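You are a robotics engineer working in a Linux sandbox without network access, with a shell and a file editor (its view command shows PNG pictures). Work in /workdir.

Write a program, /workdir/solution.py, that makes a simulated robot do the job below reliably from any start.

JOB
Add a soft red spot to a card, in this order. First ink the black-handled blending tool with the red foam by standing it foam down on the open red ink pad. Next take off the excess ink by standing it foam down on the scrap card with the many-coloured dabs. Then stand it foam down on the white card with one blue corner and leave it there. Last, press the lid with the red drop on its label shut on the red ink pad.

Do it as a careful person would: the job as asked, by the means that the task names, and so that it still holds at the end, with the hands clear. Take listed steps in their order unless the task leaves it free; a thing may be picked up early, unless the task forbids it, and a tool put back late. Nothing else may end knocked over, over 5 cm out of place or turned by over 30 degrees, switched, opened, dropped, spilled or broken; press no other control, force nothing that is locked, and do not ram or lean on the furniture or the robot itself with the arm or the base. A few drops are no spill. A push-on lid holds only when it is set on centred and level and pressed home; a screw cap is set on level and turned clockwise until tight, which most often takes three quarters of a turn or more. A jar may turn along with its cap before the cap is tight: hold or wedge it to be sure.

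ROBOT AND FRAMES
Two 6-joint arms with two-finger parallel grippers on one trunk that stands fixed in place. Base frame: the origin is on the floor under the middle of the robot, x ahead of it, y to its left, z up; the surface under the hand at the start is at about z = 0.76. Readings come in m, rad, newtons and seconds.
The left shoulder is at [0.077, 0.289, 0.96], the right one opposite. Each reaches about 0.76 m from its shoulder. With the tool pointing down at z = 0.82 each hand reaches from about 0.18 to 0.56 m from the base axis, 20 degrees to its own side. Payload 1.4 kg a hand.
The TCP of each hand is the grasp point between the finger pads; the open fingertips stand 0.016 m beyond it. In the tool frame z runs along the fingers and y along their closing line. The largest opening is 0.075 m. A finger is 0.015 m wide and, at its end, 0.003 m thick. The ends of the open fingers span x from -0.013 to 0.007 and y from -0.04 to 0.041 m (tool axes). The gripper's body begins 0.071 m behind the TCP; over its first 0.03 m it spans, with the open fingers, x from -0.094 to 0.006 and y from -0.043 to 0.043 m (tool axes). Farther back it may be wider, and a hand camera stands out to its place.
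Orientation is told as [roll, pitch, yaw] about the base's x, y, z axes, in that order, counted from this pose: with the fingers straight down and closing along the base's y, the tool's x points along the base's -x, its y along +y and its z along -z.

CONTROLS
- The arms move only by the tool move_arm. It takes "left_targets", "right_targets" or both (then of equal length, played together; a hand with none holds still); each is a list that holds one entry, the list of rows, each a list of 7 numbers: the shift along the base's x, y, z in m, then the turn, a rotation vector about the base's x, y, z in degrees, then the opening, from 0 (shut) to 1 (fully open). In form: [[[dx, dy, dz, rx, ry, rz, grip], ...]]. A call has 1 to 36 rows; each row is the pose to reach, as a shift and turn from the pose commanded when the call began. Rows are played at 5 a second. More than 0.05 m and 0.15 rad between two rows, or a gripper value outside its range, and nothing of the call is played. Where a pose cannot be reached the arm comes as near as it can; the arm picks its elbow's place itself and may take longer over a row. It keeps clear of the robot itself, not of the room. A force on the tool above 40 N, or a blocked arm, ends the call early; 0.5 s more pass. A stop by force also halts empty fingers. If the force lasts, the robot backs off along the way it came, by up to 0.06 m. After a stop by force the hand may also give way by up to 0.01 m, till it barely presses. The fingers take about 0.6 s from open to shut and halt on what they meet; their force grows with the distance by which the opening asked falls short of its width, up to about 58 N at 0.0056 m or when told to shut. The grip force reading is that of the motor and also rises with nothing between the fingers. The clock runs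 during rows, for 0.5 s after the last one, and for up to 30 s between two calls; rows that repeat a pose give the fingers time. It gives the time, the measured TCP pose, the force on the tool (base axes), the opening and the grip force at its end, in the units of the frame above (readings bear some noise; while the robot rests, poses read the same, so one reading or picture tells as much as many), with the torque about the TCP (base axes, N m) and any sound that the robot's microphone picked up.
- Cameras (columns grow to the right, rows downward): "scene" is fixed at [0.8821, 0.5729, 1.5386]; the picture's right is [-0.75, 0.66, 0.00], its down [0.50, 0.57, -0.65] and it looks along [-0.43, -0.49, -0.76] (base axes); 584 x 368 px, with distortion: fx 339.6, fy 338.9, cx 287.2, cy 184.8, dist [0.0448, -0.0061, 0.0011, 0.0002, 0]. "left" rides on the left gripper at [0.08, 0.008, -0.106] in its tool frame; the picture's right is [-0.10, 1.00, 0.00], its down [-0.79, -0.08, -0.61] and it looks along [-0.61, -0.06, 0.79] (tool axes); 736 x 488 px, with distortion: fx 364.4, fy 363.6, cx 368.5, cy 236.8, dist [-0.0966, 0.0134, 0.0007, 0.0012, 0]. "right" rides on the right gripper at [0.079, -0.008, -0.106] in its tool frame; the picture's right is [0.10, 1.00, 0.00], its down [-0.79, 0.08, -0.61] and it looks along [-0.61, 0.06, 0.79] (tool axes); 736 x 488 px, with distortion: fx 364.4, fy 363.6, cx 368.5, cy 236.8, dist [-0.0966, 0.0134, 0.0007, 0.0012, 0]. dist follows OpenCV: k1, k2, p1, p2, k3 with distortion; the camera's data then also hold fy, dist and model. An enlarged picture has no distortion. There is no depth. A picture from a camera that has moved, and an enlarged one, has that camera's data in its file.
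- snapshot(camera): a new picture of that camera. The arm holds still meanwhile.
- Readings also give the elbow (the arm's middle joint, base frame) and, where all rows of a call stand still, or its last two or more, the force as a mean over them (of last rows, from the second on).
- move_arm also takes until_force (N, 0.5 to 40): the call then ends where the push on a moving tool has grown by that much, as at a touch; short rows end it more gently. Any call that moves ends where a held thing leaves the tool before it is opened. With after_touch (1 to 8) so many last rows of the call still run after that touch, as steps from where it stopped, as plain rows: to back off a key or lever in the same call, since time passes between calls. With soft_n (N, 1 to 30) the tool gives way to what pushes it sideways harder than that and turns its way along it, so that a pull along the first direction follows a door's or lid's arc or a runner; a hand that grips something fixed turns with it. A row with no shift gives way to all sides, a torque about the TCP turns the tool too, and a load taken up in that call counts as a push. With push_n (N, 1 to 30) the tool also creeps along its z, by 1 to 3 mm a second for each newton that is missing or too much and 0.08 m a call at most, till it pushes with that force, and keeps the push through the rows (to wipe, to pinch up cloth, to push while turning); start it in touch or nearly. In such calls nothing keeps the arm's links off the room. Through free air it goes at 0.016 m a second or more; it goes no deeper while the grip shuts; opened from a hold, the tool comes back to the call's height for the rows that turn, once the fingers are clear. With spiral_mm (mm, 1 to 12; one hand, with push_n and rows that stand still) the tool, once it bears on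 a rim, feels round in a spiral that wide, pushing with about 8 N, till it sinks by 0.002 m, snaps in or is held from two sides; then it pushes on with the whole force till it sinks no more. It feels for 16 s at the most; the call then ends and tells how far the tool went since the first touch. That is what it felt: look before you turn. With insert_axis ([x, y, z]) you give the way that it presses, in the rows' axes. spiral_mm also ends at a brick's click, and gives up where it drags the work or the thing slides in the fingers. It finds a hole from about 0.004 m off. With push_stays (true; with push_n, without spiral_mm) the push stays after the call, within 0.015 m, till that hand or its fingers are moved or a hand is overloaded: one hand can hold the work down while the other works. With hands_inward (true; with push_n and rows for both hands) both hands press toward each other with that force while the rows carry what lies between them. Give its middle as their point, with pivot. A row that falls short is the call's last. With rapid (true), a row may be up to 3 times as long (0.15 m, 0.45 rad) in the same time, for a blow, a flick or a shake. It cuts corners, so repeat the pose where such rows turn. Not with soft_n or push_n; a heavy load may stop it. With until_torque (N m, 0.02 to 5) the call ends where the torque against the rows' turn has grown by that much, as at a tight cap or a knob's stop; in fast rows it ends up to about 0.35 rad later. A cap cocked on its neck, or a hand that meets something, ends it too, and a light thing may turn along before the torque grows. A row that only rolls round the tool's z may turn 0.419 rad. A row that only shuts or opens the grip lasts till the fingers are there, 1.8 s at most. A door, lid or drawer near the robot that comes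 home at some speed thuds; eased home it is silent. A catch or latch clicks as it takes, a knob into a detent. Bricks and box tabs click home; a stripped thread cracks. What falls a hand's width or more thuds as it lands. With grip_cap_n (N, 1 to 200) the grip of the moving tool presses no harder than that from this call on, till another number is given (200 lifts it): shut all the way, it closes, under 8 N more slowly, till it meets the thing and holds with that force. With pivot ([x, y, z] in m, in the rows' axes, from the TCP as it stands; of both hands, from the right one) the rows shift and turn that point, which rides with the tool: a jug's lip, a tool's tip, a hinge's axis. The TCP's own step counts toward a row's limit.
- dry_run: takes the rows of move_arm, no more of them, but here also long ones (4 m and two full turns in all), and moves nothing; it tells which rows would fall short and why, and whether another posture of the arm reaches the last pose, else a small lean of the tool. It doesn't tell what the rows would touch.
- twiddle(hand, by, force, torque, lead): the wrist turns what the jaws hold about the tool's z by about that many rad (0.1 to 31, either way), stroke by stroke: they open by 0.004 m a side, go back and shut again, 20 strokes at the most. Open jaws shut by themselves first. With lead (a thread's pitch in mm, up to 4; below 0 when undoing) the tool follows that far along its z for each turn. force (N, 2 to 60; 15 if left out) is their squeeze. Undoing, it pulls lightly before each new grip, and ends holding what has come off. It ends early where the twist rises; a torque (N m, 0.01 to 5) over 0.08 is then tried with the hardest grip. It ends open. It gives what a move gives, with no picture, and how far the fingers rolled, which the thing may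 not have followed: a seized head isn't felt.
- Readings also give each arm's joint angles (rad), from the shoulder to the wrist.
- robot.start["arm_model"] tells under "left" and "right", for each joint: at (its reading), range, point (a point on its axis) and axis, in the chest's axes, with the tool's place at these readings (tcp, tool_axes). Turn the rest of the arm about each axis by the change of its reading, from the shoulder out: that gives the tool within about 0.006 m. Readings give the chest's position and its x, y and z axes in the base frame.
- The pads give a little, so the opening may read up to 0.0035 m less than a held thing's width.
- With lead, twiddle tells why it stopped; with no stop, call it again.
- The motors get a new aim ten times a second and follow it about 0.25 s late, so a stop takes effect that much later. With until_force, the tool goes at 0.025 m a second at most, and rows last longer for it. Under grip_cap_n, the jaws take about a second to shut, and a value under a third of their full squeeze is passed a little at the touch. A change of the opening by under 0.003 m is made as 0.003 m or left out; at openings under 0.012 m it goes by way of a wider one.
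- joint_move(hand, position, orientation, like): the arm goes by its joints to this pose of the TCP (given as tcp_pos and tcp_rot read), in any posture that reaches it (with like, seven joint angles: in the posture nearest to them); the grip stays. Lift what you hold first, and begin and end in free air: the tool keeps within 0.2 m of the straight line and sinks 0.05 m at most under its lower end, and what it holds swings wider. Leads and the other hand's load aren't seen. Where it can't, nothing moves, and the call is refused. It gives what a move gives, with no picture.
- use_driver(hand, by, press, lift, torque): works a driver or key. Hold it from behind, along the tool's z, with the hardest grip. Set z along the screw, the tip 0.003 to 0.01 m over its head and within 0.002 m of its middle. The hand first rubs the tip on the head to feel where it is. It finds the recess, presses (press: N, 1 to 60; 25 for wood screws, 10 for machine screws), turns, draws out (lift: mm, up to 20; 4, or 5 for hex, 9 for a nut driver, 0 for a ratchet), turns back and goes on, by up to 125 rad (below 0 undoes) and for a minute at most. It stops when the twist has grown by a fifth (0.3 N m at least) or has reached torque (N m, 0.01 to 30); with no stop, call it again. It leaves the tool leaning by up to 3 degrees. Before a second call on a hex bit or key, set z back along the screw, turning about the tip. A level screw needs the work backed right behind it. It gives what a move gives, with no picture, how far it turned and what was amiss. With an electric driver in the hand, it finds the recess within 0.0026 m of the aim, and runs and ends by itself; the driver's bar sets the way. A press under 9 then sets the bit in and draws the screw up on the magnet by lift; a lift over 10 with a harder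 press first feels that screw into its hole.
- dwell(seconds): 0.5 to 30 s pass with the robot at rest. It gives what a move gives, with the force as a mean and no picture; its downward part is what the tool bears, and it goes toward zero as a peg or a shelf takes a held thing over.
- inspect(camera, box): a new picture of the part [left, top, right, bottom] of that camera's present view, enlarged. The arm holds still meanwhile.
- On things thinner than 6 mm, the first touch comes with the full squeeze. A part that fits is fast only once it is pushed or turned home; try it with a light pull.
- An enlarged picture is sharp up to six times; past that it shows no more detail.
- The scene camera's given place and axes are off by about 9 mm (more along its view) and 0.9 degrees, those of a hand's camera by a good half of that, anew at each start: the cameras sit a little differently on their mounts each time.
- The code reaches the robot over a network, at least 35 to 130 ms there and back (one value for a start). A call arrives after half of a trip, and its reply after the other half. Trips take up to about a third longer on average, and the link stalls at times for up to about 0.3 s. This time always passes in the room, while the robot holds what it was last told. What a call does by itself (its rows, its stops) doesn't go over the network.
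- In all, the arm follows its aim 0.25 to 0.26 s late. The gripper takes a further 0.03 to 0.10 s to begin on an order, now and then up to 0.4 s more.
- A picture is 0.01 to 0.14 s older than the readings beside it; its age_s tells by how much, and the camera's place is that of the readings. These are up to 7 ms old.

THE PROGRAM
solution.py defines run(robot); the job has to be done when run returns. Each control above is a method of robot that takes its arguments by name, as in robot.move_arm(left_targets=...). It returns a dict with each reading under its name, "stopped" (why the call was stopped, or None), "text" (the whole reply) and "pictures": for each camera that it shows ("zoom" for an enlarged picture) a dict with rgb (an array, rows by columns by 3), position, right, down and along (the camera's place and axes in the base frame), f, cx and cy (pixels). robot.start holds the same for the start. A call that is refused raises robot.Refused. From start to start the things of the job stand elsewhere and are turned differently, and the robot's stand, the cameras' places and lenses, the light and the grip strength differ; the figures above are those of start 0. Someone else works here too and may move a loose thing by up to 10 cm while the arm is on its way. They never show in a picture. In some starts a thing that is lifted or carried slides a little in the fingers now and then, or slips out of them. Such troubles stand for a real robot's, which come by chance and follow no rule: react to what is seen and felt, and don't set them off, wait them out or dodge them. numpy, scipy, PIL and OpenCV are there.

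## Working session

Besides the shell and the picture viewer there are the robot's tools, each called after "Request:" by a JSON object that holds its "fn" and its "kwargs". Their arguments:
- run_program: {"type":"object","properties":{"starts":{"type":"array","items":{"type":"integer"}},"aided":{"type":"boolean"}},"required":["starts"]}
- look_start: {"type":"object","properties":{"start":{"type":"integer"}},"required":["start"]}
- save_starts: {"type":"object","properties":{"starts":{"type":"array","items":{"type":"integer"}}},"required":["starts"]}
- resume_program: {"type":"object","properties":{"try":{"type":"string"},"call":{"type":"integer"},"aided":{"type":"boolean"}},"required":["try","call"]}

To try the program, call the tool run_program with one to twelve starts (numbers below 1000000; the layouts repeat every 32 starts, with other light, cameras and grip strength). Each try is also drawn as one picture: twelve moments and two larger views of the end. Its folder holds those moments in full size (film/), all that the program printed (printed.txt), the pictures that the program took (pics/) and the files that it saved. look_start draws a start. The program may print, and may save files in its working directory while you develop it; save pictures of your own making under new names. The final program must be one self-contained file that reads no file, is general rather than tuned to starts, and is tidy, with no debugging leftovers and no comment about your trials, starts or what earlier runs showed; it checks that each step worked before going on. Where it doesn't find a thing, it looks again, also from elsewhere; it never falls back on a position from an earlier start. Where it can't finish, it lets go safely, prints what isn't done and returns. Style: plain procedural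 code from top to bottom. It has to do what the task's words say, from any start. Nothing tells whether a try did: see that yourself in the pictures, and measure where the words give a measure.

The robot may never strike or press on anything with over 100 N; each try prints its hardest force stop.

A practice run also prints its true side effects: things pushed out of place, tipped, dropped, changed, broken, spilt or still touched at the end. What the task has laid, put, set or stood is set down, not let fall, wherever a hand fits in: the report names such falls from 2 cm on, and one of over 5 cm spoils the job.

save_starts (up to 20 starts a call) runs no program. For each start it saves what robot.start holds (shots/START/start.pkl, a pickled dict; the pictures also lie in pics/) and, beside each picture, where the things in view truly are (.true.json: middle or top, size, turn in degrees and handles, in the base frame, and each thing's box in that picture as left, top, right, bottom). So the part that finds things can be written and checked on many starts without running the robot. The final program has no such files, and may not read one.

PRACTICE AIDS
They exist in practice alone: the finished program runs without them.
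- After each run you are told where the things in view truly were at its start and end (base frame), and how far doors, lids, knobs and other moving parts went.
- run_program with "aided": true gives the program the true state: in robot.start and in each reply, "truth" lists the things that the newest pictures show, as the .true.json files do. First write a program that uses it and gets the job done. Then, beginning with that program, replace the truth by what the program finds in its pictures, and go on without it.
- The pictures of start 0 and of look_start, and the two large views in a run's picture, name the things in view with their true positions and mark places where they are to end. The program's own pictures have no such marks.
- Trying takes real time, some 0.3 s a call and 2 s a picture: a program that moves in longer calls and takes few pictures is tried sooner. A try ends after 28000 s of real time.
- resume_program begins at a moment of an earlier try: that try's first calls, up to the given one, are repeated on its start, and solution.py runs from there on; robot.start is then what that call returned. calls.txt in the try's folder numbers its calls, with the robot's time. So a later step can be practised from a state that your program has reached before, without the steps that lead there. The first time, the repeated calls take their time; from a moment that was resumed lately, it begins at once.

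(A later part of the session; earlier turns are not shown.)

Request:
{"fn": "run_program", "kwargs": {"starts": [76,79,80,86,89,107,131,165,202,244,311,414]}}

```text
start 76: the program ran to its end; ended at 177 s after 160 calls; force stops 0; side effects: none; picture: runs/027_start76/film.png
truly, at the start (base frame, m): blending tool for red ink middle [0.277, -0.368, 0.802], turned 37.0 degrees; red ink pad middle [0.289, -0.203, 0.768], turned 1.0 degrees; scrap card with trial dabs middle [0.45, -0.46, 0.761], its own corners [[0.373, -0.416, 0.76], [0.388, -0.523, 0.76], [0.527, -0.504, 0.76], [0.512, -0.397, 0.76]], 100% lying open; white card with a blue corner middle [0.539, -0.224, 0.761], its own corners [[0.469, -0.169, 0.76], [0.469, -0.277, 0.76], [0.609, -0.278, 0.76], [0.609, -0.17, 0.76]], 100% lying open; red foam pad middle [0.277, -0.368, 0.763], turned 37.0 degrees; red ink pad lid middle [0.37, -0.06, 0.767], turned -90.0 degrees; blending tool for blue ink middle [0.553, -0.306, 0.773], turned -84.0 degrees; blue foam pad middle [0.591, -0.301, 0.779], turned -84.0 degrees; blue ink pad middle [0.545, -0.092, 0.768], turned -59.0 degrees; cream card middle [0.52, 0.265, 0.761], its own corners [[0.452, 0.321, 0.76], [0.448, 0.213, 0.76], [0.588, 0.208, 0.76], [0.592, 0.316, 0.76]], 100% lying open; blue ink pad lid middle [0.634, -0.049, 0.767], turned -64.0 degrees
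truly, at the end (base frame, m): blending tool for red ink middle [0.543, -0.222, 0.803], turned 63.0 degrees; red ink pad middle [0.291, -0.205, 0.768], turned 1.0 degrees; scrap card with trial dabs middle [0.447, -0.459, 0.761], its own corners [[0.371, -0.414, 0.76], [0.385, -0.521, 0.76], [0.524, -0.503, 0.76], [0.509, -0.396, 0.76]], 100% lying open; white card with a blue corner middle [0.539, -0.223, 0.76], its own corners [[0.47, -0.169, 0.76], [0.469, -0.277, 0.76], [0.609, -0.278, 0.76], [0.609, -0.17, 0.76]], 100% lying open; red ink pad lid middle [0.291, -0.205, 0.772], turned -179.0 degrees; red foam pad middle [0.544, -0.222, 0.764], turned 63.0 degrees; blending tool for blue ink middle [0.553, -0.306, 0.773], turned -84.0 degrees; blue foam pad middle [0.591, -0.301, 0.779], turned -84.0 degrees; stamping platform lid middle [0.528, 0.48, 0.773], turned to -0.5 degrees (shut 0.0, open 171.0); blue ink pad middle [0.545, -0.092, 0.768], turned -59.0 degrees; stamping platform middle [0.531, 0.48, 0.769], turned -90.0 degrees; cream card middle [0.52, 0.265, 0.761], its own corners [[0.452, 0.321, 0.76], [0.448, 0.213, 0.76], [0.588, 0.208, 0.76], [0.592, 0.316, 0.76]], 100% lying open; blue ink pad lid middle [0.634, -0.049, 0.767], turned -64.0 degrees; teal ink pad lid middle [0.75, -0.24, 0.772], turned -87.0 degrees; teal ink pad middle [0.75, -0.24, 0.768], turned -87.0 degrees; black ink pad lid middle [0.754, -0.365, 0.772], turned -106.0 degrees
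truly, parts that move: stamping platform lid turns from 0 (shut) to 171 (open) degrees: -0.5 at the start, -0.5 to -0.5 on the way, -0.5 at the end; rubber roller turns from 0 (shut) to 360 (open) degrees: 1.8 at the start, 1.8 to 1.8 on the way, 1.8 at the end
Done: the tool is inked and blotted and stands on the white card; the pad is shut.

start 79: the program ran to its end; ended at 182 s after 163 calls; force stops 0; side effects: none; picture: runs/027_start79/film.png
truly, at the start (base frame, m): blending tool for red ink middle [0.276, -0.316, 0.802], turned -107.0 degrees; red ink pad middle [0.271, -0.216, 0.768], turned -1.0 degrees; scrap card with trial dabs middle [0.45, -0.46, 0.761], its own corners [[0.373, -0.416, 0.76], [0.388, -0.523, 0.76], [0.527, -0.504, 0.76], [0.512, -0.397, 0.76]], 100% lying open; white card with a blue corner middle [0.539, -0.224, 0.761], its own corners [[0.469, -0.169, 0.76], [0.469, -0.277, 0.76], [0.609, -0.278, 0.76], [0.609, -0.17, 0.76]], 100% lying open; red foam pad middle [0.276, -0.316, 0.763], turned -107.0 degrees; red ink pad lid middle [0.37, -0.06, 0.767], turned -90.0 degrees; blending tool for blue ink middle [0.553, -0.306, 0.773], turned -84.0 degrees; blue foam pad middle [0.591, -0.301, 0.779], turned -84.0 degrees; blue ink pad middle [0.545, -0.092, 0.768], turned -59.0 degrees; cream card middle [0.52, 0.265, 0.761], its own corners [[0.452, 0.321, 0.76], [0.448, 0.213, 0.76], [0.588, 0.208, 0.76], [0.592, 0.316, 0.76]], 100% lying open; blue ink pad lid middle [0.634, -0.049, 0.767], turned -64.0 degrees
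truly, at the end (base frame, m): blending tool for red ink middle [0.544, -0.221, 0.803], turned -94.0 degrees; red ink pad middle [0.281, -0.212, 0.768], turned -2.0 degrees; scrap card with trial dabs middle [0.45, -0.46, 0.761], its own corners [[0.373, -0.416, 0.76], [0.388, -0.523, 0.76], [0.527, -0.504, 0.76], [0.511, -0.397, 0.76]], 100% lying open; white card with a blue corner middle [0.54, -0.223, 0.76], its own corners [[0.47, -0.169, 0.76], [0.47, -0.277, 0.76], [0.609, -0.278, 0.76], [0.61, -0.17, 0.76]], 100% lying open; red ink pad lid middle [0.281, -0.212, 0.772], turned 179.0 degrees; red foam pad middle [0.543, -0.221, 0.764], turned -94.0 degrees; blending tool for blue ink middle [0.553, -0.306, 0.773], turned -84.0 degrees; blue foam pad middle [0.591, -0.301, 0.779], turned -84.0 degrees; blue ink pad middle [0.545, -0.092, 0.768], turned -59.0 degrees; stamping platform lid middle [0.528, 0.48, 0.773], turned to -0.5 degrees (shut 0.0, open 171.0); stamping platform middle [0.531, 0.48, 0.769], turned -90.0 degrees; cream card middle [0.52, 0.265, 0.761], its own corners [[0.452, 0.321, 0.76], [0.448, 0.213, 0.76], [0.588, 0.208, 0.76], [0.592, 0.316, 0.76]], 100% lying open; blue ink pad lid middle [0.634, -0.049, 0.767], turned -64.0 degrees; teal ink pad lid middle [0.75, -0.24, 0.772], turned -87.0 degrees; teal ink pad middle [0.75, -0.24, 0.768], turned -87.0 degrees; black ink pad lid middle [0.754, -0.365, 0.772], turned -106.0 degrees
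truly, parts that move: stamping platform lid turns from 0 (shut) to 171 (open) degrees: -0.5 at the start, -0.5 to -0.5 on the way, -0.5 at the end; rubber roller turns from 0 (shut) to 360 (open) degrees: 1.8 at the start, 1.8 to 1.8 on the way, 1.8 at the end
Done: the tool is inked and blotted and stands on the white card; the pad is shut.

start 80: the program ran to its end; ended at 226 s after 205 calls; force stops 0; side effects: none; picture: runs/027_start80/film.png
truly, at the start (base frame, m): blending tool for red ink middle [0.283, -0.412, 0.802], turned -52.0 degrees; red ink pad middle [0.324, -0.223, 0.768], turned 20.0 degrees; scrap card with trial dabs middle [0.45, -0.51, 0.761], its own corners [[0.373, -0.466, 0.76], [0.388, -0.573, 0.76], [0.527, -0.554, 0.76], [0.512, -0.447, 0.76]], 100% lying open; white card with a blue corner middle [0.539, -0.274, 0.761], its own corners [[0.469, -0.219, 0.76], [0.469, -0.327, 0.76], [0.609, -0.328, 0.76], [0.609, -0.22, 0.76]], 100% lying open; red foam pad middle [0.283, -0.412, 0.763], turned -52.0 degrees; red ink pad lid middle [0.37, -0.11, 0.767], turned -90.0 degrees; blending tool for blue ink middle [0.553, -0.356, 0.773], turned -84.0 degrees; blue foam pad middle [0.591, -0.351, 0.779], turned -84.0 degrees; cream card middle [0.52, 0.215, 0.761], its own corners [[0.452, 0.271, 0.76], [0.448, 0.163, 0.76], [0.588, 0.158, 0.76], [0.592, 0.266, 0.76]], 100% lying open; blue ink pad middle [0.545, -0.142, 0.768], turned -59.0 degrees; blue ink pad lid middle [0.634, -0.099, 0.767], turned -64.0 degrees; ink roller middle [0.517, -0.72, 0.767], turned -90.0 degrees; white gift tag blank middle [0.685, 0.08, 0.761], its own corners [[0.646, 0.111, 0.76], [0.64, 0.057, 0.76], [0.724, 0.049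, 0.76], [0.73, 0.102, 0.76]], 100% lying open
truly, at the end (base frame, m): blending tool for red ink middle [0.541, -0.273, 0.803], turned -20.0 degrees; red ink pad middle [0.331, -0.224, 0.768], turned 22.0 degrees; scrap card with trial dabs middle [0.449, -0.509, 0.761], its own corners [[0.372, -0.465, 0.76], [0.387, -0.572, 0.76], [0.525, -0.552, 0.76], [0.51, -0.445, 0.76]], 100% lying open; white card with a blue corner middle [0.539, -0.273, 0.76], its own corners [[0.47, -0.219, 0.76], [0.469, -0.327, 0.76], [0.609, -0.328, 0.76], [0.61, -0.22, 0.76]], 100% lying open; red ink pad lid middle [0.331, -0.224, 0.772], turned -160.0 degrees; red foam pad middle [0.541, -0.273, 0.764], turned -20.0 degrees; blending tool for blue ink middle [0.553, -0.356, 0.773], turned -84.0 degrees; blue ink pad middle [0.545, -0.142, 0.768], turned -59.0 degrees; blue foam pad middle [0.591, -0.351, 0.779], turned -84.0 degrees; stamping platform lid middle [0.528, 0.43, 0.773], turned to -0.5 degrees (shut 0.0, open 171.0); stamping platform middle [0.531, 0.43, 0.769], turned -90.0 degrees; blue ink pad lid middle [0.634, -0.099, 0.767], turned -64.0 degrees; cream card middle [0.52, 0.215, 0.761], its own corners [[0.452, 0.271, 0.76], [0.448, 0.163, 0.76], [0.588, 0.158, 0.76], [0.592, 0.266, 0.76]], 100% lying open; teal ink pad lid middle [0.75, -0.29, 0.772], turned -87.0 degrees; teal ink pad middle [0.75, -0.29, 0.768], turned -87.0 degrees; yellow ink pad lid middle [0.754, -0.168, 0.772], turned -97.0 degrees
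truly, parts that move: stamping platform lid turns from 0 (shut) to 171 (open) degrees: -0.5 at the start, -0.5 to -0.5 on the way, -0.5 at the end; rubber roller turns from 0 (shut) to 360 (open) degrees: 1.8 at the start, 1.8 to 1.8 on the way, 1.8 at the end
Trying again: the red lid slipped out of the fingers.
Trying again: the red lid slipped out of the fingers.
Done: the tool is inked and blotted and stands on the white card; the pad is shut.

start 86: the program ran to its end; ended at 195 s after 165 calls; force stops 0; side effects: none; picture: runs/027_start86/film.png
truly, at the start (base frame, m): blending tool for red ink middle [0.56, -0.363, 0.802], turned -73.0 degrees; red ink pad middle [0.405, -0.208, 0.768], turned -169.0 degrees; scrap card with trial dabs middle [0.5, -0.46, 0.761], its own corners [[0.423, -0.416, 0.76], [0.438, -0.523, 0.76], [0.577, -0.504, 0.76], [0.562, -0.397, 0.76]], 100% lying open; white card with a blue corner middle [0.589, -0.224, 0.761], its own corners [[0.519, -0.169, 0.76], [0.519, -0.277, 0.76], [0.659, -0.278, 0.76], [0.659, -0.17, 0.76]], 100% lying open; red ink pad lid middle [0.42, -0.06, 0.767], turned -90.0 degrees; blue ink pad middle [0.595, -0.092, 0.768], turned -59.0 degrees; cream card middle [0.57, 0.265, 0.761], its own corners [[0.502, 0.321, 0.76], [0.498, 0.213, 0.76], [0.638, 0.208, 0.76], [0.642, 0.316, 0.76]], 100% lying open; blue ink pad lid middle [0.684, -0.049, 0.767], turned -64.0 degrees; white gift tag blank middle [0.735, 0.13, 0.761], its own corners [[0.696, 0.161, 0.76], [0.69, 0.107, 0.76], [0.774, 0.099, 0.76], [0.78, 0.152, 0.76]], 100% lying open
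truly, at the end (base frame, m): blending tool for red ink middle [0.588, -0.223, 0.803], turned -58.0 degrees; red ink pad middle [0.413, -0.21, 0.768], turned -167.0 degrees; scrap card with trial dabs middle [0.5, -0.46, 0.761], its own corners [[0.424, -0.416, 0.76], [0.439, -0.523, 0.76], [0.577, -0.504, 0.76], [0.562, -0.397, 0.76]], 100% lying open; white card with a blue corner middle [0.584, -0.224, 0.76], its own corners [[0.514, -0.17, 0.76], [0.514, -0.278, 0.76], [0.654, -0.278, 0.76], [0.654, -0.17, 0.76]], 100% lying open; red ink pad lid middle [0.413, -0.21, 0.772], turned -169.0 degrees; red foam pad middle [0.588, -0.223, 0.764], turned -58.0 degrees; blending tool for blue ink middle [0.603, -0.306, 0.773], turned -84.0 degrees; blue foam pad middle [0.641, -0.301, 0.779], turned -84.0 degrees; blue ink pad middle [0.595, -0.092, 0.768], turned -59.0 degrees; stamping platform lid middle [0.578, 0.48, 0.773], turned to -0.5 degrees (shut 0.0, open 171.0); stamping platform middle [0.581, 0.48, 0.769], turned -90.0 degrees; cream card middle [0.57, 0.265, 0.761], its own corners [[0.502, 0.321, 0.76], [0.498, 0.213, 0.76], [0.638, 0.208, 0.76], [0.642, 0.316, 0.76]], 100% lying open; blue ink pad lid middle [0.684, -0.049, 0.767], turned -64.0 degrees
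truly, parts that move: stamping platform lid turns from 0 (shut) to 171 (open) degrees: -0.5 at the start, -0.5 to -0.5 on the way, -0.5 at the end; rubber roller turns from 0 (shut) to 360 (open) degrees: 1.8 at the start, 1.8 to 1.8 on the way, 1.8 at the end; heat tool switch turns from -12 (shut) to 12 (open) degrees: -12 at the start, -12 to -12 on the way, -12 at the end
Done: the tool is inked and blotted and stands on the white card; the pad is shut.

start 89: the program ran to its end; ended at 189 s after 166 calls; force stops 0; side effects: none; picture: runs/027_start89/film.png
truly, at the start (base frame, m): blending tool for red ink middle [0.474, -0.353, 0.802], turned -8.0 degrees; red ink pad middle [0.262, -0.268, 0.768], turned 78.0 degrees; scrap card with trial dabs middle [0.45, -0.51, 0.761], its own corners [[0.373, -0.466, 0.76], [0.388, -0.573, 0.76], [0.527, -0.554, 0.76], [0.512, -0.447, 0.76]], 100% lying open; white card with a blue corner middle [0.539, -0.273, 0.761], its own corners [[0.47, -0.219, 0.76], [0.469, -0.327, 0.76], [0.609, -0.328, 0.76], [0.609, -0.22, 0.76]], 100% lying open; red ink pad lid middle [0.37, -0.11, 0.767], turned -90.0 degrees; blue ink pad middle [0.545, -0.142, 0.768], turned -59.0 degrees; cream card middle [0.52, 0.215, 0.761], its own corners [[0.452, 0.271, 0.76], [0.448, 0.163, 0.76], [0.588, 0.159, 0.76], [0.592, 0.267, 0.76]], 100% lying open; red foam pad middle [0.474, -0.353, 0.763], turned -8.0 degrees; blue ink pad lid middle [0.634, -0.099, 0.767], turned -64.0 degrees
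truly, at the end (base frame, m): blending tool for red ink middle [0.541, -0.272, 0.803], turned 4.0 degrees; red ink pad middle [0.269, -0.27, 0.768], turned 78.0 degrees; scrap card with trial dabs middle [0.45, -0.51, 0.761], its own corners [[0.373, -0.467, 0.76], [0.389, -0.574, 0.76], [0.527, -0.553, 0.76], [0.511, -0.446, 0.76]], 100% lying open; white card with a blue corner middle [0.539, -0.273, 0.76], its own corners [[0.47, -0.219, 0.76], [0.469, -0.327, 0.76], [0.609, -0.328, 0.76], [0.609, -0.22, 0.76]], 100% lying open; red ink pad lid middle [0.269, -0.27, 0.772], turned -102.0 degrees; red foam pad middle [0.541, -0.272, 0.764], turned 4.0 degrees; blue ink pad middle [0.545, -0.142, 0.768], turned -59.0 degrees; blending tool for blue ink middle [0.553, -0.356, 0.773], turned -84.0 degrees; blue foam pad middle [0.592, -0.351, 0.779], turned -84.0 degrees; stamping platform lid middle [0.528, 0.43, 0.773], turned to -0.5 degrees (shut 0.0, open 171.0); stamping platform middle [0.531, 0.43, 0.769], turned -90.0 degrees; blue ink pad lid middle [0.634, -0.099, 0.767], turned -64.0 degrees; cream card middle [0.52, 0.215, 0.761], its own corners [[0.452, 0.271, 0.76], [0.448, 0.163, 0.76], [0.588, 0.159, 0.76], [0.592, 0.267, 0.76]], 100% lying open; teal ink pad lid middle [0.75, -0.29, 0.772], turned -87.0 degrees; teal ink pad middle [0.75, -0.29, 0.768], turned -87.0 degrees; yellow ink pad lid middle [0.754, -0.168, 0.772], turned -97.0 degrees
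truly, parts that move: stamping platform lid turns from 0 (shut) to 171 (open) degrees: -0.5 at the start, -0.5 to -0.5 on the way, -0.5 at the end; rubber roller turns from 0 (shut) to 360 (open) degrees: 1.8 at the start, 1.8 to 1.8 on the way, 1.8 at the end; heat tool switch turns from -12 (shut) to 12 (open) degrees: -12 at the start, -12 to -12 on the way, -12 at the end
Done: the tool is inked and blotted and stands on the white card; the pad is shut.

start 107: the program ran to its end; ended at 188 s after 158 calls; force stops 0; side effects: none; picture: runs/027_start107/film.png
truly, at the start (base frame, m): blending tool for red ink middle [0.487, -0.298, 0.802], turned -155.0 degrees; red ink pad middle [0.347, -0.249, 0.768], turned 149.0 degrees; scrap card with trial dabs middle [0.5, -0.46, 0.761], its own corners [[0.423, -0.416, 0.76], [0.438, -0.523, 0.76], [0.577, -0.504, 0.76], [0.562, -0.397, 0.76]], 100% lying open; white card with a blue corner middle [0.589, -0.224, 0.761], its own corners [[0.519, -0.169, 0.76], [0.519, -0.277, 0.76], [0.659, -0.278, 0.76], [0.659, -0.17, 0.76]], 100% lying open; red ink pad lid middle [0.42, -0.06, 0.767], turned -90.0 degrees; blue ink pad middle [0.595, -0.092, 0.768], turned -59.0 degrees; red foam pad middle [0.487, -0.298, 0.763], turned -155.0 degrees; cream card middle [0.57, 0.265, 0.761], its own corners [[0.502, 0.321, 0.76], [0.498, 0.213, 0.76], [0.638, 0.208, 0.76], [0.642, 0.316, 0.76]], 100% lying open
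truly, at the end (base frame, m): blending tool for red ink middle [0.591, -0.221, 0.803], turned -147.0 degrees; red ink pad middle [0.358, -0.248, 0.768], turned 148.0 degrees; scrap card with trial dabs middle [0.499, -0.46, 0.761], its own corners [[0.423, -0.415, 0.76], [0.437, -0.522, 0.76], [0.576, -0.505, 0.76], [0.562, -0.398, 0.76]], 100% lying open; white card with a blue corner middle [0.588, -0.224, 0.76], its own corners [[0.517, -0.171, 0.76], [0.52, -0.279, 0.76], [0.66, -0.276, 0.76], [0.657, -0.168, 0.76]], 100% lying open; red ink pad lid middle [0.358, -0.248, 0.772], turned 149.0 degrees; red foam pad middle [0.591, -0.221, 0.764], turned -147.0 degrees; blending tool for blue ink middle [0.603, -0.306, 0.773], turned -84.0 degrees; blue foam pad middle [0.641, -0.301, 0.779], turned -84.0 degrees; blue ink pad middle [0.595, -0.092, 0.768], turned -59.0 degrees; stamping platform lid middle [0.578, 0.48, 0.773], turned to -0.5 degrees (shut 0.0, open 171.0); stamping platform middle [0.581, 0.48, 0.769], turned -90.0 degrees; cream card middle [0.57, 0.265, 0.761], its own corners [[0.502, 0.321, 0.76], [0.498, 0.213, 0.76], [0.638, 0.208, 0.76], [0.642, 0.316, 0.76]], 100% lying open; blue ink pad lid middle [0.684, -0.049, 0.767], turned -64.0 degrees
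truly, parts that move: stamping platform lid turns from 0 (shut) to 171 (open) degrees: -0.5 at the start, -0.5 to -0.5 on the way, -0.5 at the end; rubber roller turns from 0 (shut) to 360 (open) degrees: 1.8 at the start, 1.8 to 1.8 on the way, 1.8 at the end; heat tool switch turns from -12 (shut) to 12 (open) degrees: -12 at the start, -12 to -12 on the way, -12 at the end
Done: the tool is inked and blotted and stands on the white card; the pad is shut.

start 131: the program ran to its end; ended at 200 s after 165 calls; force stops 0; side effects: none; picture: runs/027_start131/film.png
truly, at the start (base frame, m): blending tool for red ink middle [0.4, -0.319, 0.802], turned 118.0 degrees; red ink pad middle [0.446, -0.186, 0.768], turned 162.0 degrees; scrap card with trial dabs middle [0.5, -0.46, 0.761], its own corners [[0.423, -0.416, 0.76], [0.438, -0.523, 0.76], [0.577, -0.504, 0.76], [0.562, -0.397, 0.76]], 100% lying open; white card with a blue corner middle [0.589, -0.224, 0.761], its own corners [[0.519, -0.169, 0.76], [0.519, -0.277, 0.76], [0.659, -0.278, 0.76], [0.659, -0.17, 0.76]], 100% lying open; red foam pad middle [0.4, -0.319, 0.763], turned 118.0 degrees; blending tool for blue ink middle [0.603, -0.306, 0.773], turned -84.0 degrees; red ink pad lid middle [0.42, -0.06, 0.767], turned -90.0 degrees; blue foam pad middle [0.641, -0.301, 0.779], turned -84.0 degrees; blue ink pad middle [0.595, -0.092, 0.768], turned -59.0 degrees; cream card middle [0.57, 0.265, 0.761], its own corners [[0.502, 0.321, 0.76], [0.498, 0.213, 0.76], [0.638, 0.208, 0.76], [0.642, 0.316, 0.76]], 100% lying open; ink roller middle [0.567, -0.67, 0.767], turned -90.0 degrees; blue ink pad lid middle [0.684, -0.049, 0.767], turned -64.0 degrees
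truly, at the end (base frame, m): blending tool for red ink middle [0.596, -0.222, 0.803], turned 130.0 degrees; red ink pad middle [0.451, -0.185, 0.768], turned 161.0 degrees; scrap card with trial dabs middle [0.498, -0.458, 0.761], its own corners [[0.421, -0.415, 0.76], [0.436, -0.522, 0.76], [0.575, -0.502, 0.76], [0.559, -0.395, 0.76]], 100% lying open; white card with a blue corner middle [0.593, -0.223, 0.76], its own corners [[0.523, -0.169, 0.76], [0.523, -0.277, 0.76], [0.663, -0.277, 0.76], [0.663, -0.169, 0.76]], 100% lying open; red ink pad lid middle [0.451, -0.185, 0.772], turned 163.0 degrees; red foam pad middle [0.596, -0.222, 0.764], turned 130.0 degrees; blending tool for blue ink middle [0.603, -0.306, 0.773], turned -84.0 degrees; blue foam pad middle [0.641, -0.301, 0.779], turned -84.0 degrees; blue ink pad middle [0.595, -0.092, 0.768], turned -59.0 degrees; stamping platform lid middle [0.578, 0.48, 0.773], turned to -0.5 degrees (shut 0.0, open 171.0); stamping platform middle [0.581, 0.48, 0.769], turned -90.0 degrees; cream card middle [0.57, 0.265, 0.761], its own corners [[0.502, 0.321, 0.76], [0.498, 0.213, 0.76], [0.638, 0.208, 0.76], [0.642, 0.316, 0.76]], 100% lying open; blue ink pad lid middle [0.684, -0.049, 0.767], turned -64.0 degrees
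truly, parts that move: stamping platform lid turns from 0 (shut) to 171 (open) degrees: -0.5 at the start, -0.5 to -0.5 on the way, -0.5 at the end; rubber roller turns from 0 (shut) to 360 (open) degrees: 1.8 at the start, 1.8 to 1.8 on the way, 1.8 at the end; heat tool switch turns from -12 (shut) to 12 (open) degrees: -12 at the start, -12 to -12 on the way, -12 at the end
Done: the tool is inked and blotted and stands on the white card; the pad is shut.

start 165: the program ran to its end; ended at 199 s after 162 calls; force stops 0; side effects: none; picture: runs/027_start165/film.png
truly, at the start (base frame, m): blending tool for red ink middle [0.439, -0.404, 0.803], turned 97.0 degrees; red ink pad middle [0.414, -0.183, 0.768], turned -59.0 degrees; scrap card with trial dabs middle [0.5, -0.46, 0.761], its own corners [[0.423, -0.416, 0.76], [0.438, -0.523, 0.76], [0.577, -0.504, 0.76], [0.562, -0.397, 0.76]], 100% lying open; white card with a blue corner middle [0.589, -0.224, 0.761], its own corners [[0.519, -0.169, 0.76], [0.519, -0.277, 0.76], [0.659, -0.278, 0.76], [0.659, -0.17, 0.76]], 100% lying open; red ink pad lid middle [0.42, -0.06, 0.767], turned -90.0 degrees; red foam pad middle [0.439, -0.404, 0.763], turned 97.0 degrees; blue ink pad middle [0.595, -0.092, 0.768], turned -59.0 degrees; blending tool for blue ink middle [0.603, -0.306, 0.773], turned -84.0 degrees; blue foam pad middle [0.641, -0.301, 0.779], turned -84.0 degrees; cream card middle [0.57, 0.265, 0.761], its own corners [[0.502, 0.321, 0.76], [0.498, 0.213, 0.76], [0.638, 0.208, 0.76], [0.642, 0.316, 0.76]], 100% lying open; blue ink pad lid middle [0.684, -0.049, 0.767], turned -64.0 degrees
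truly, at the end (base frame, m): blending tool for red ink middle [0.592, -0.221, 0.803], turned 121.0 degrees; red ink pad middle [0.424, -0.18, 0.768], turned -59.0 degrees; scrap card with trial dabs middle [0.5, -0.46, 0.761], its own corners [[0.423, -0.416, 0.76], [0.438, -0.523, 0.76], [0.576, -0.503, 0.76], [0.561, -0.396, 0.76]], 100% lying open; white card with a blue corner middle [0.589, -0.224, 0.76], its own corners [[0.519, -0.169, 0.76], [0.519, -0.277, 0.76], [0.659, -0.278, 0.76], [0.659, -0.17, 0.76]], 100% lying open; red ink pad lid middle [0.424, -0.18, 0.772], turned 122.0 degrees; red foam pad middle [0.592, -0.221, 0.764], turned 121.0 degrees; blending tool for blue ink middle [0.603, -0.306, 0.773], turned -84.0 degrees; blue foam pad middle [0.641, -0.301, 0.779], turned -84.0 degrees; blue ink pad middle [0.595, -0.092, 0.768], turned -59.0 degrees; stamping platform lid middle [0.578, 0.48, 0.773], turned to -0.5 degrees (shut 0.0, open 171.0); stamping platform middle [0.581, 0.48, 0.769], turned -90.0 degrees; cream card middle [0.57, 0.265, 0.761], its own corners [[0.502, 0.321, 0.76], [0.498, 0.213, 0.76], [0.638, 0.208, 0.76], [0.642, 0.316, 0.76]], 100% lying open; blue ink pad lid middle [0.684, -0.049, 0.767], turned -64.0 degrees
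truly, parts that move: stamping platform lid turns from 0 (shut) to 171 (open) degrees: -0.5 at the start, -0.5 to -0.5 on the way, -0.5 at the end; rubber roller turns from 0 (shut) to 360 (open) degrees: 1.8 at the start, 1.8 to 1.8 on the way, 1.8 at the end; heat tool switch turns from -12 (shut) to 12 (open) degrees: -12 at the start, -12 to -12 on the way, -12 at the end
Done: the tool is inked and blotted and stands on the white card; the pad is shut.

start 202: the program ran to its end; ended at 184 s after 158 calls; force stops 0; side effects: none; picture: runs/027_start202/film.png
truly, at the start (base frame, m): blending tool for red ink middle [0.425, -0.339, 0.802], turned 178.0 degrees; red ink pad middle [0.329, -0.237, 0.768], turned 50.0 degrees; scrap card with trial dabs middle [0.5, -0.46, 0.761], its own corners [[0.423, -0.416, 0.76], [0.438, -0.523, 0.76], [0.577, -0.504, 0.76], [0.562, -0.397, 0.76]], 100% lying open; white card with a blue corner middle [0.589, -0.224, 0.761], its own corners [[0.519, -0.169, 0.76], [0.519, -0.277, 0.76], [0.659, -0.278, 0.76], [0.659, -0.17, 0.76]], 100% lying open; red ink pad lid middle [0.42, -0.06, 0.767], turned -90.0 degrees; red foam pad middle [0.425, -0.339, 0.763], turned 178.0 degrees; blue ink pad middle [0.595, -0.092, 0.768], turned -59.0 degrees; blending tool for blue ink middle [0.603, -0.306, 0.773], turned -84.0 degrees; blue foam pad middle [0.641, -0.301, 0.779], turned -84.0 degrees; cream card middle [0.57, 0.265, 0.761], its own corners [[0.502, 0.321, 0.76], [0.498, 0.213, 0.76], [0.638, 0.208, 0.76], [0.642, 0.316, 0.76]], 100% lying open; blue ink pad lid middle [0.684, -0.049, 0.767], turned -64.0 degrees
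truly, at the end (base frame, m): blending tool for red ink middle [0.592, -0.222, 0.803], turned -167.0 degrees; red ink pad middle [0.336, -0.236, 0.768], turned 51.0 degrees; scrap card with trial dabs middle [0.5, -0.46, 0.761], its own corners [[0.423, -0.417, 0.76], [0.439, -0.524, 0.76], [0.577, -0.503, 0.76], [0.562, -0.397, 0.76]], 100% lying open; white card with a blue corner middle [0.589, -0.223, 0.76], its own corners [[0.52, -0.169, 0.76], [0.519, -0.277, 0.76], [0.659, -0.278, 0.76], [0.659, -0.17, 0.76]], 100% lying open; red ink pad lid middle [0.336, -0.236, 0.772], turned -130.0 degrees; red foam pad middle [0.592, -0.222, 0.764], turned -167.0 degrees; blending tool for blue ink middle [0.603, -0.306, 0.773], turned -84.0 degrees; blue foam pad middle [0.641, -0.301, 0.779], turned -84.0 degrees; blue ink pad middle [0.595, -0.092, 0.768], turned -59.0 degrees; stamping platform lid middle [0.578, 0.48, 0.773], turned to -0.5 degrees (shut 0.0, open 171.0); stamping platform middle [0.581, 0.48, 0.769], turned -90.0 degrees; cream card middle [0.57, 0.265, 0.761], its own corners [[0.502, 0.321, 0.76], [0.498, 0.213, 0.76], [0.638, 0.208, 0.76], [0.642, 0.316, 0.76]], 100% lying open; blue ink pad lid middle [0.684, -0.049, 0.767], turned -64.0 degrees
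truly, parts that move: stamping platform lid turns from 0 (shut) to 171 (open) degrees: -0.5 at the start, -0.5 to -0.5 on the way, -0.5 at the end; rubber roller turns from 0 (shut) to 360 (open) degrees: 1.8 at the start, 1.8 to 1.8 on the way, 1.8 at the end; heat tool switch turns from -12 (shut) to 12 (open) degrees: -12 at the start, -12 to -12 on the way, -12 at the end
Done: the tool is inked and blotted and stands on the white card; the pad is shut.

start 244: the program ran to its end; ended at 189 s after 163 calls; force stops 0; side effects: none; picture: runs/027_start244/film.png
truly, at the start (base frame, m): blending tool for red ink middle [0.389, -0.261, 0.802], turned -8.0 degrees; red ink pad middle [0.415, -0.161, 0.768], turned -178.0 degrees; scrap card with trial dabs middle [0.45, -0.41, 0.761], its own corners [[0.373, -0.366, 0.76], [0.388, -0.473, 0.76], [0.527, -0.454, 0.76], [0.512, -0.347, 0.76]], 100% lying open; white card with a blue corner middle [0.539, -0.174, 0.761], its own corners [[0.469, -0.119, 0.76], [0.469, -0.227, 0.76], [0.609, -0.228, 0.76], [0.609, -0.12, 0.76]], 100% lying open; red foam pad middle [0.389, -0.261, 0.763], turned -8.0 degrees; red ink pad lid middle [0.37, -0.01, 0.767], turned -90.0 degrees; blending tool for blue ink middle [0.553, -0.256, 0.773], turned -84.0 degrees; blue foam pad middle [0.591, -0.251, 0.779], turned -84.0 degrees; blue ink pad middle [0.545, -0.042, 0.768], turned -59.0 degrees; blue ink pad lid middle [0.634, 0.001, 0.767], turned -64.0 degrees; cream card middle [0.52, 0.315, 0.761], its own corners [[0.452, 0.371, 0.76], [0.448, 0.263, 0.76], [0.588, 0.258, 0.76], [0.592, 0.366, 0.76]], 100% lying open; teal ink pad lid middle [0.75, -0.19, 0.772], turned -87.0 degrees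; teal ink pad middle [0.75, -0.19, 0.768], turned -87.0 degrees
truly, at the end (base frame, m): blending tool for red ink middle [0.542, -0.171, 0.803], turned 7.0 degrees; red ink pad middle [0.421, -0.163, 0.768], turned -178.0 degrees; scrap card with trial dabs middle [0.45, -0.41, 0.761], its own corners [[0.373, -0.366, 0.76], [0.389, -0.473, 0.76], [0.527, -0.454, 0.76], [0.512, -0.347, 0.76]], 100% lying open; white card with a blue corner middle [0.541, -0.174, 0.76], its own corners [[0.469, -0.124, 0.76], [0.474, -0.231, 0.76], [0.614, -0.224, 0.76], [0.608, -0.116, 0.76]], 100% lying open; red ink pad lid middle [0.421, -0.163, 0.772], turned -177.0 degrees; blending tool for blue ink middle [0.553, -0.256, 0.773], turned -84.0 degrees; red foam pad middle [0.542, -0.171, 0.764], turned 7.0 degrees; blue foam pad middle [0.591, -0.251, 0.779], turned -84.0 degrees; stamping platform lid middle [0.528, 0.53, 0.773], turned to -0.5 degrees (shut 0.0, open 171.0); cream card middle [0.52, 0.315, 0.761], its own corners [[0.452, 0.371, 0.76], [0.448, 0.263, 0.76], [0.588, 0.258, 0.76], [0.592, 0.366, 0.76]], 100% lying open; stamping platform middle [0.531, 0.53, 0.769], turned -90.0 degrees; blue ink pad middle [0.545, -0.042, 0.768], turned -59.0 degrees; blue ink pad lid middle [0.634, 0.001, 0.767], turned -64.0 degrees; teal ink pad lid middle [0.75, -0.19, 0.772], turned -87.0 degrees; black ink pad lid middle [0.754, -0.315, 0.772], turned -106.0 degrees; teal ink pad middle [0.75, -0.19, 0.768], turned -87.0 degrees
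truly, parts that move: stamping platform lid turns from 0 (shut) to 171 (open) degrees: -0.5 at the start, -0.5 to -0.5 on the way, -0.5 at the end; rubber roller turns from 0 (shut) to 360 (open) degrees: 1.8 at the start, 1.8 to 1.8 on the way, 1.8 at the end
Done: the tool is inked and blotted and stands on the white card; the pad is shut.

start 311: the program ran to its end; ended at 192 s after 159 calls; force stops 0; side effects: none; picture: runs/027_start311/film.png
truly, at the start (base frame, m): blending tool for red ink middle [0.388, -0.321, 0.802], turned 8.0 degrees; red ink pad middle [0.317, -0.224, 0.768], turned 50.0 degrees; scrap card with trial dabs middle [0.5, -0.46, 0.761], its own corners [[0.423, -0.416, 0.76], [0.438, -0.523, 0.76], [0.577, -0.504, 0.76], [0.562, -0.397, 0.76]], 100% lying open; white card with a blue corner middle [0.589, -0.224, 0.761], its own corners [[0.519, -0.169, 0.76], [0.519, -0.277, 0.76], [0.659, -0.278, 0.76], [0.659, -0.17, 0.76]], 100% lying open; red foam pad middle [0.388, -0.321, 0.763], turned 8.0 degrees; red ink pad lid middle [0.42, -0.06, 0.767], turned -90.0 degrees; blue ink pad middle [0.595, -0.092, 0.768], turned -59.0 degrees; blending tool for blue ink middle [0.603, -0.306, 0.773], turned -84.0 degrees; blue foam pad middle [0.641, -0.301, 0.779], turned -84.0 degrees; blue ink pad lid middle [0.684, -0.049, 0.767], turned -64.0 degrees; cream card middle [0.57, 0.265, 0.761], its own corners [[0.502, 0.321, 0.76], [0.498, 0.213, 0.76], [0.638, 0.208, 0.76], [0.642, 0.316, 0.76]], 100% lying open
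truly, at the end (base frame, m): blending tool for red ink middle [0.595, -0.222, 0.803], turned 19.0 degrees; red ink pad middle [0.326, -0.223, 0.768], turned 52.0 degrees; scrap card with trial dabs middle [0.499, -0.46, 0.761], its own corners [[0.422, -0.416, 0.76], [0.437, -0.523, 0.76], [0.575, -0.504, 0.76], [0.561, -0.397, 0.76]], 100% lying open; white card with a blue corner middle [0.589, -0.224, 0.76], its own corners [[0.52, -0.169, 0.76], [0.519, -0.277, 0.76], [0.659, -0.278, 0.76], [0.659, -0.17, 0.76]], 100% lying open; red ink pad lid middle [0.326, -0.223, 0.772], turned -130.0 degrees; red foam pad middle [0.595, -0.222, 0.764], turned 19.0 degrees; blending tool for blue ink middle [0.603, -0.306, 0.773], turned -84.0 degrees; blue foam pad middle [0.641, -0.301, 0.779], turned -84.0 degrees; blue ink pad middle [0.595, -0.092, 0.768], turned -59.0 degrees; stamping platform lid middle [0.578, 0.48, 0.773], turned to -0.5 degrees (shut 0.0, open 171.0); stamping platform middle [0.581, 0.48, 0.769], turned -90.0 degrees; cream card middle [0.57, 0.265, 0.761], its own corners [[0.502, 0.321, 0.76], [0.498, 0.213, 0.76], [0.638, 0.208, 0.76], [0.642, 0.316, 0.76]], 100% lying open; blue ink pad lid middle [0.684, -0.049, 0.767], turned -64.0 degrees
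truly, parts that move: stamping platform lid turns from 0 (shut) to 171 (open) degrees: -0.5 at the start, -0.5 to -0.5 on the way, -0.5 at the end; rubber roller turns from 0 (shut) to 360 (open) degrees: 1.8 at the start, 1.8 to 1.8 on the way, 1.8 at the end; heat tool switch turns from -12 (shut) to 12 (open) degrees: -12 at the start, -12 to -12 on the way, -12 at the end
Done: the tool is inked and blotted and stands on the white card; the pad is shut.

start 414: the program ran to its end; ended at 244 s after 207 calls; force stops 0; side effects: none; picture: runs/027_start414/film.png
truly, at the start (base frame, m): blending tool for red ink middle [0.452, -0.396, 0.802], turned -44.0 degrees; red ink pad middle [0.365, -0.255, 0.768], turned 178.0 degrees; scrap card with trial dabs middle [0.5, -0.46, 0.761], its own corners [[0.423, -0.416, 0.76], [0.438, -0.523, 0.76], [0.577, -0.504, 0.76], [0.562, -0.397, 0.76]], 100% lying open; white card with a blue corner middle [0.589, -0.224, 0.761], its own corners [[0.519, -0.169, 0.76], [0.519, -0.277, 0.76], [0.659, -0.278, 0.76], [0.659, -0.17, 0.76]], 100% lying open; red ink pad lid middle [0.42, -0.06, 0.767], turned -90.0 degrees; red foam pad middle [0.452, -0.396, 0.763], turned -44.0 degrees; blue ink pad middle [0.595, -0.092, 0.768], turned -59.0 degrees; cream card middle [0.57, 0.265, 0.761], its own corners [[0.502, 0.321, 0.76], [0.498, 0.213, 0.76], [0.638, 0.208, 0.76], [0.642, 0.316, 0.76]], 100% lying open; blue ink pad lid middle [0.684, -0.049, 0.767], turned -64.0 degrees; white gift tag blank middle [0.735, 0.13, 0.761], its own corners [[0.696, 0.161, 0.76], [0.69, 0.107, 0.76], [0.774, 0.099, 0.76], [0.78, 0.152, 0.76]], 100% lying open
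truly, at the end (base frame, m): blending tool for red ink middle [0.594, -0.222, 0.803], turned -27.0 degrees; red ink pad middle [0.373, -0.253, 0.768], turned 177.0 degrees; scrap card with trial dabs middle [0.499, -0.46, 0.761], its own corners [[0.423, -0.416, 0.76], [0.438, -0.523, 0.76], [0.576, -0.503, 0.76], [0.561, -0.397, 0.76]], 100% lying open; white card with a blue corner middle [0.589, -0.224, 0.76], its own corners [[0.52, -0.169, 0.76], [0.519, -0.277, 0.76], [0.659, -0.278, 0.76], [0.659, -0.17, 0.76]], 100% lying open; red ink pad lid middle [0.373, -0.253, 0.772], turned 178.0 degrees; red foam pad middle [0.594, -0.222, 0.764], turned -27.0 degrees; blending tool for blue ink middle [0.603, -0.306, 0.773], turned -84.0 degrees; blue foam pad middle [0.641, -0.301, 0.779], turned -84.0 degrees; blue ink pad middle [0.595, -0.092, 0.768], turned -59.0 degrees; stamping platform lid middle [0.578, 0.48, 0.773], turned to -0.5 degrees (shut 0.0, open 171.0); stamping platform middle [0.581, 0.48, 0.769], turned -90.0 degrees; cream card middle [0.57, 0.265, 0.761], its own corners [[0.502, 0.321, 0.76], [0.498, 0.213, 0.76], [0.638, 0.208, 0.76], [0.642, 0.316, 0.76]], 100% lying open; blue ink pad lid middle [0.684, -0.049, 0.767], turned -64.0 degrees
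truly, parts that move: stamping platform lid turns from 0 (shut) to 171 (open) degrees: -0.5 at the start, -0.5 to -0.5 on the way, -0.5 at the end; rubber roller turns from 0 (shut) to 360 (open) degrees: 1.8 at the start, 1.8 to 1.8 on the way, 1.8 at the end; heat tool switch turns from -12 (shut) to 12 (open) degrees: -12 at the start, -12 to -12 on the way, -12 at the end
Trying again: the red lid slipped out of the fingers.
Trying again: the red lid slipped out of the fingers.
Done: the tool is inked and blotted and stands on the white card; the pad is shut.
```

```bash
cd /workdir; cmp solution.py dev/main.py && echo same; ls runs/027_start414 runs/027_start414/film; ls runs/027_start414/pics | wc -l; ls runs/027_start414/pics | head -8; sed -n 1,45p runs/027_start414/calls.txt | cut -c1-200
```

```text
same
runs/027_start414:
calls.txt
film
film.png
pics
printed.txt
solution.py

runs/027_start414/film:
00_0s.png
01_17s.png
02_34s.png
03_53s.png
04_69s.png
05_88s.png
06_105s.png
07_125s.png
08_149s.png
09_176s.png
10_208s.png
11_244s.png
112
000_left.json
000_left.png
000_right.json
000_right.png
000_scene.json
000_scene.png
003_right.json
003_right.png
1 2.4 s move_arm
2 4.6 s move_arm
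3 4.8 s snapshot
4 6.4 s move_arm
5 6.5 s snapshot
6 8.4 s move_arm
7 8.5 s snapshot
8 10.3 s move_arm
9 10.6 s snapshot
10 12.2 s dry_run
11 13.6 s move_arm
12 16.2 s move_arm
13 17.3 s move_arm
14 17.5 s snapshot
15 18.9 s move_arm
16 20.4 s move_arm
17 21.8 s move_arm
18 21.9 s snapshot
19 23.0 s move_arm
20 24.0 s move_arm
21 25.1 s move_arm
22 26.1 s move_arm
23 26.2 s snapshot
24 28.7 s move_arm
25 28.8 s snapshot
26 30.2 s move_arm
27 31.2 s move_arm
28 34.1 s move_arm
29 34.2 s snapshot
30 34.5 s snapshot
31 35.9 s move_arm
32 37.1 s move_arm
33 38.2 s move_arm
34 41.9 s move_arm
35 42.0 s snapshot
36 43.9 s move_arm
37 45.8 s move_arm
38 46.8 s move_arm
39 46.9 s snapshot
40 47.1 s snapshot
41 47.3 s dry_run
42 48.5 s move_arm
43 49.5 s move_arm
44 49.6 s snapshot
45 51.1 s move_arm
```

View /workdir/runs/027_start414/film.png

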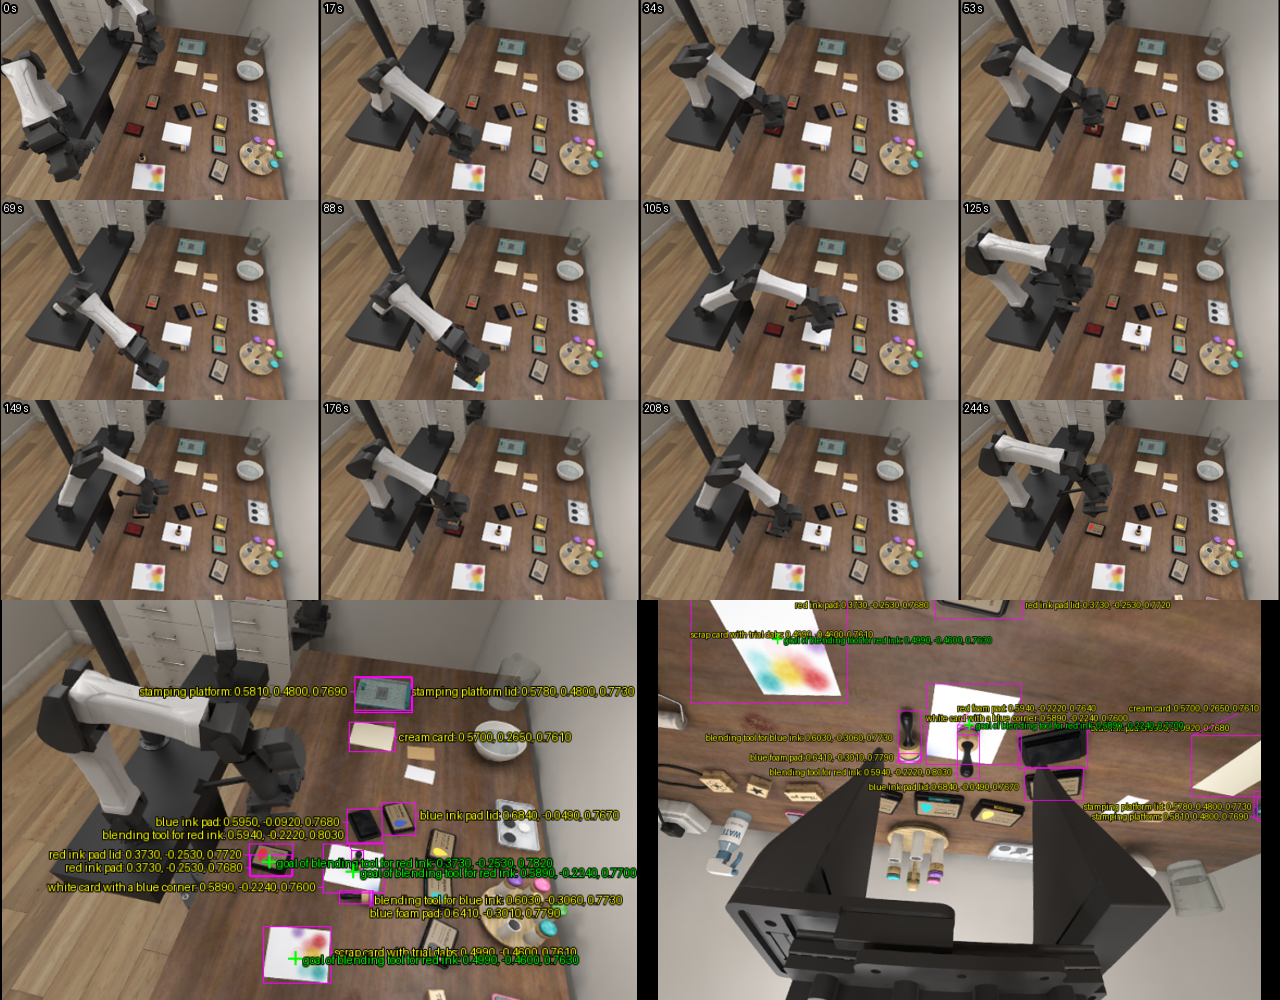

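```bash
cd /workdir; export OMP_NUM_THREADS=1; cat > dev/stands.py <<'E'
"contact sheet: the hand camera's picture after the tool was let go on the pad and on the scrap card"
import sys,glob,cv2,numpy as np
ims=[]
for d in sorted(glob.glob(f'/workdir/runs/{sys.argv[1]}_*'),key=lambda d:int(d.split('start')[-1])):
    calls=[l.split() for l in open(d+'/calls.txt') if l[0].isdigit()]
    kinds=[c[3] for c in calls]
    snaps=[i for i,k in enumerate(kinds) if k=='snapshot']
    fs=[f for f in sorted(glob.glob(d+'/pics/*_right.png'),key=lambda f:int(f.split('/')[-1].split('_')[0])) if '/000_' not in f]
    assert len(fs)==len(snaps),(d,len(fs),len(snaps))
    firsts=[i for i,k in enumerate(kinds) if k=='dry_run' and kinds[i-1]!='dry_run']
    for i in firsts[1:3]:
        j=max(n for n,m in enumerate(snaps) if m<i)
        im=cv2.imread(fs[j])[0:300,168:568]; im=cv2.resize((255*(im/255.)**0.75).astype(np.uint8),(266,200),interpolation=cv2.INTER_AREA)
        cv2.putText(im,d.split('start')[-1]+' c'+calls[snaps[j]][0],(4,14),0,0.5,(0,255,255)); ims.append(im)
ims+=[np.zeros_like(ims[0])]*(-len(ims)%6)
cv2.imwrite('/tmp/stands.png',np.vstack([np.hstack(ims[i:i+6]) for i in range(0,len(ims),6)]))
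E
python3 dev/stands.py 027
```

```text
(no output)
```

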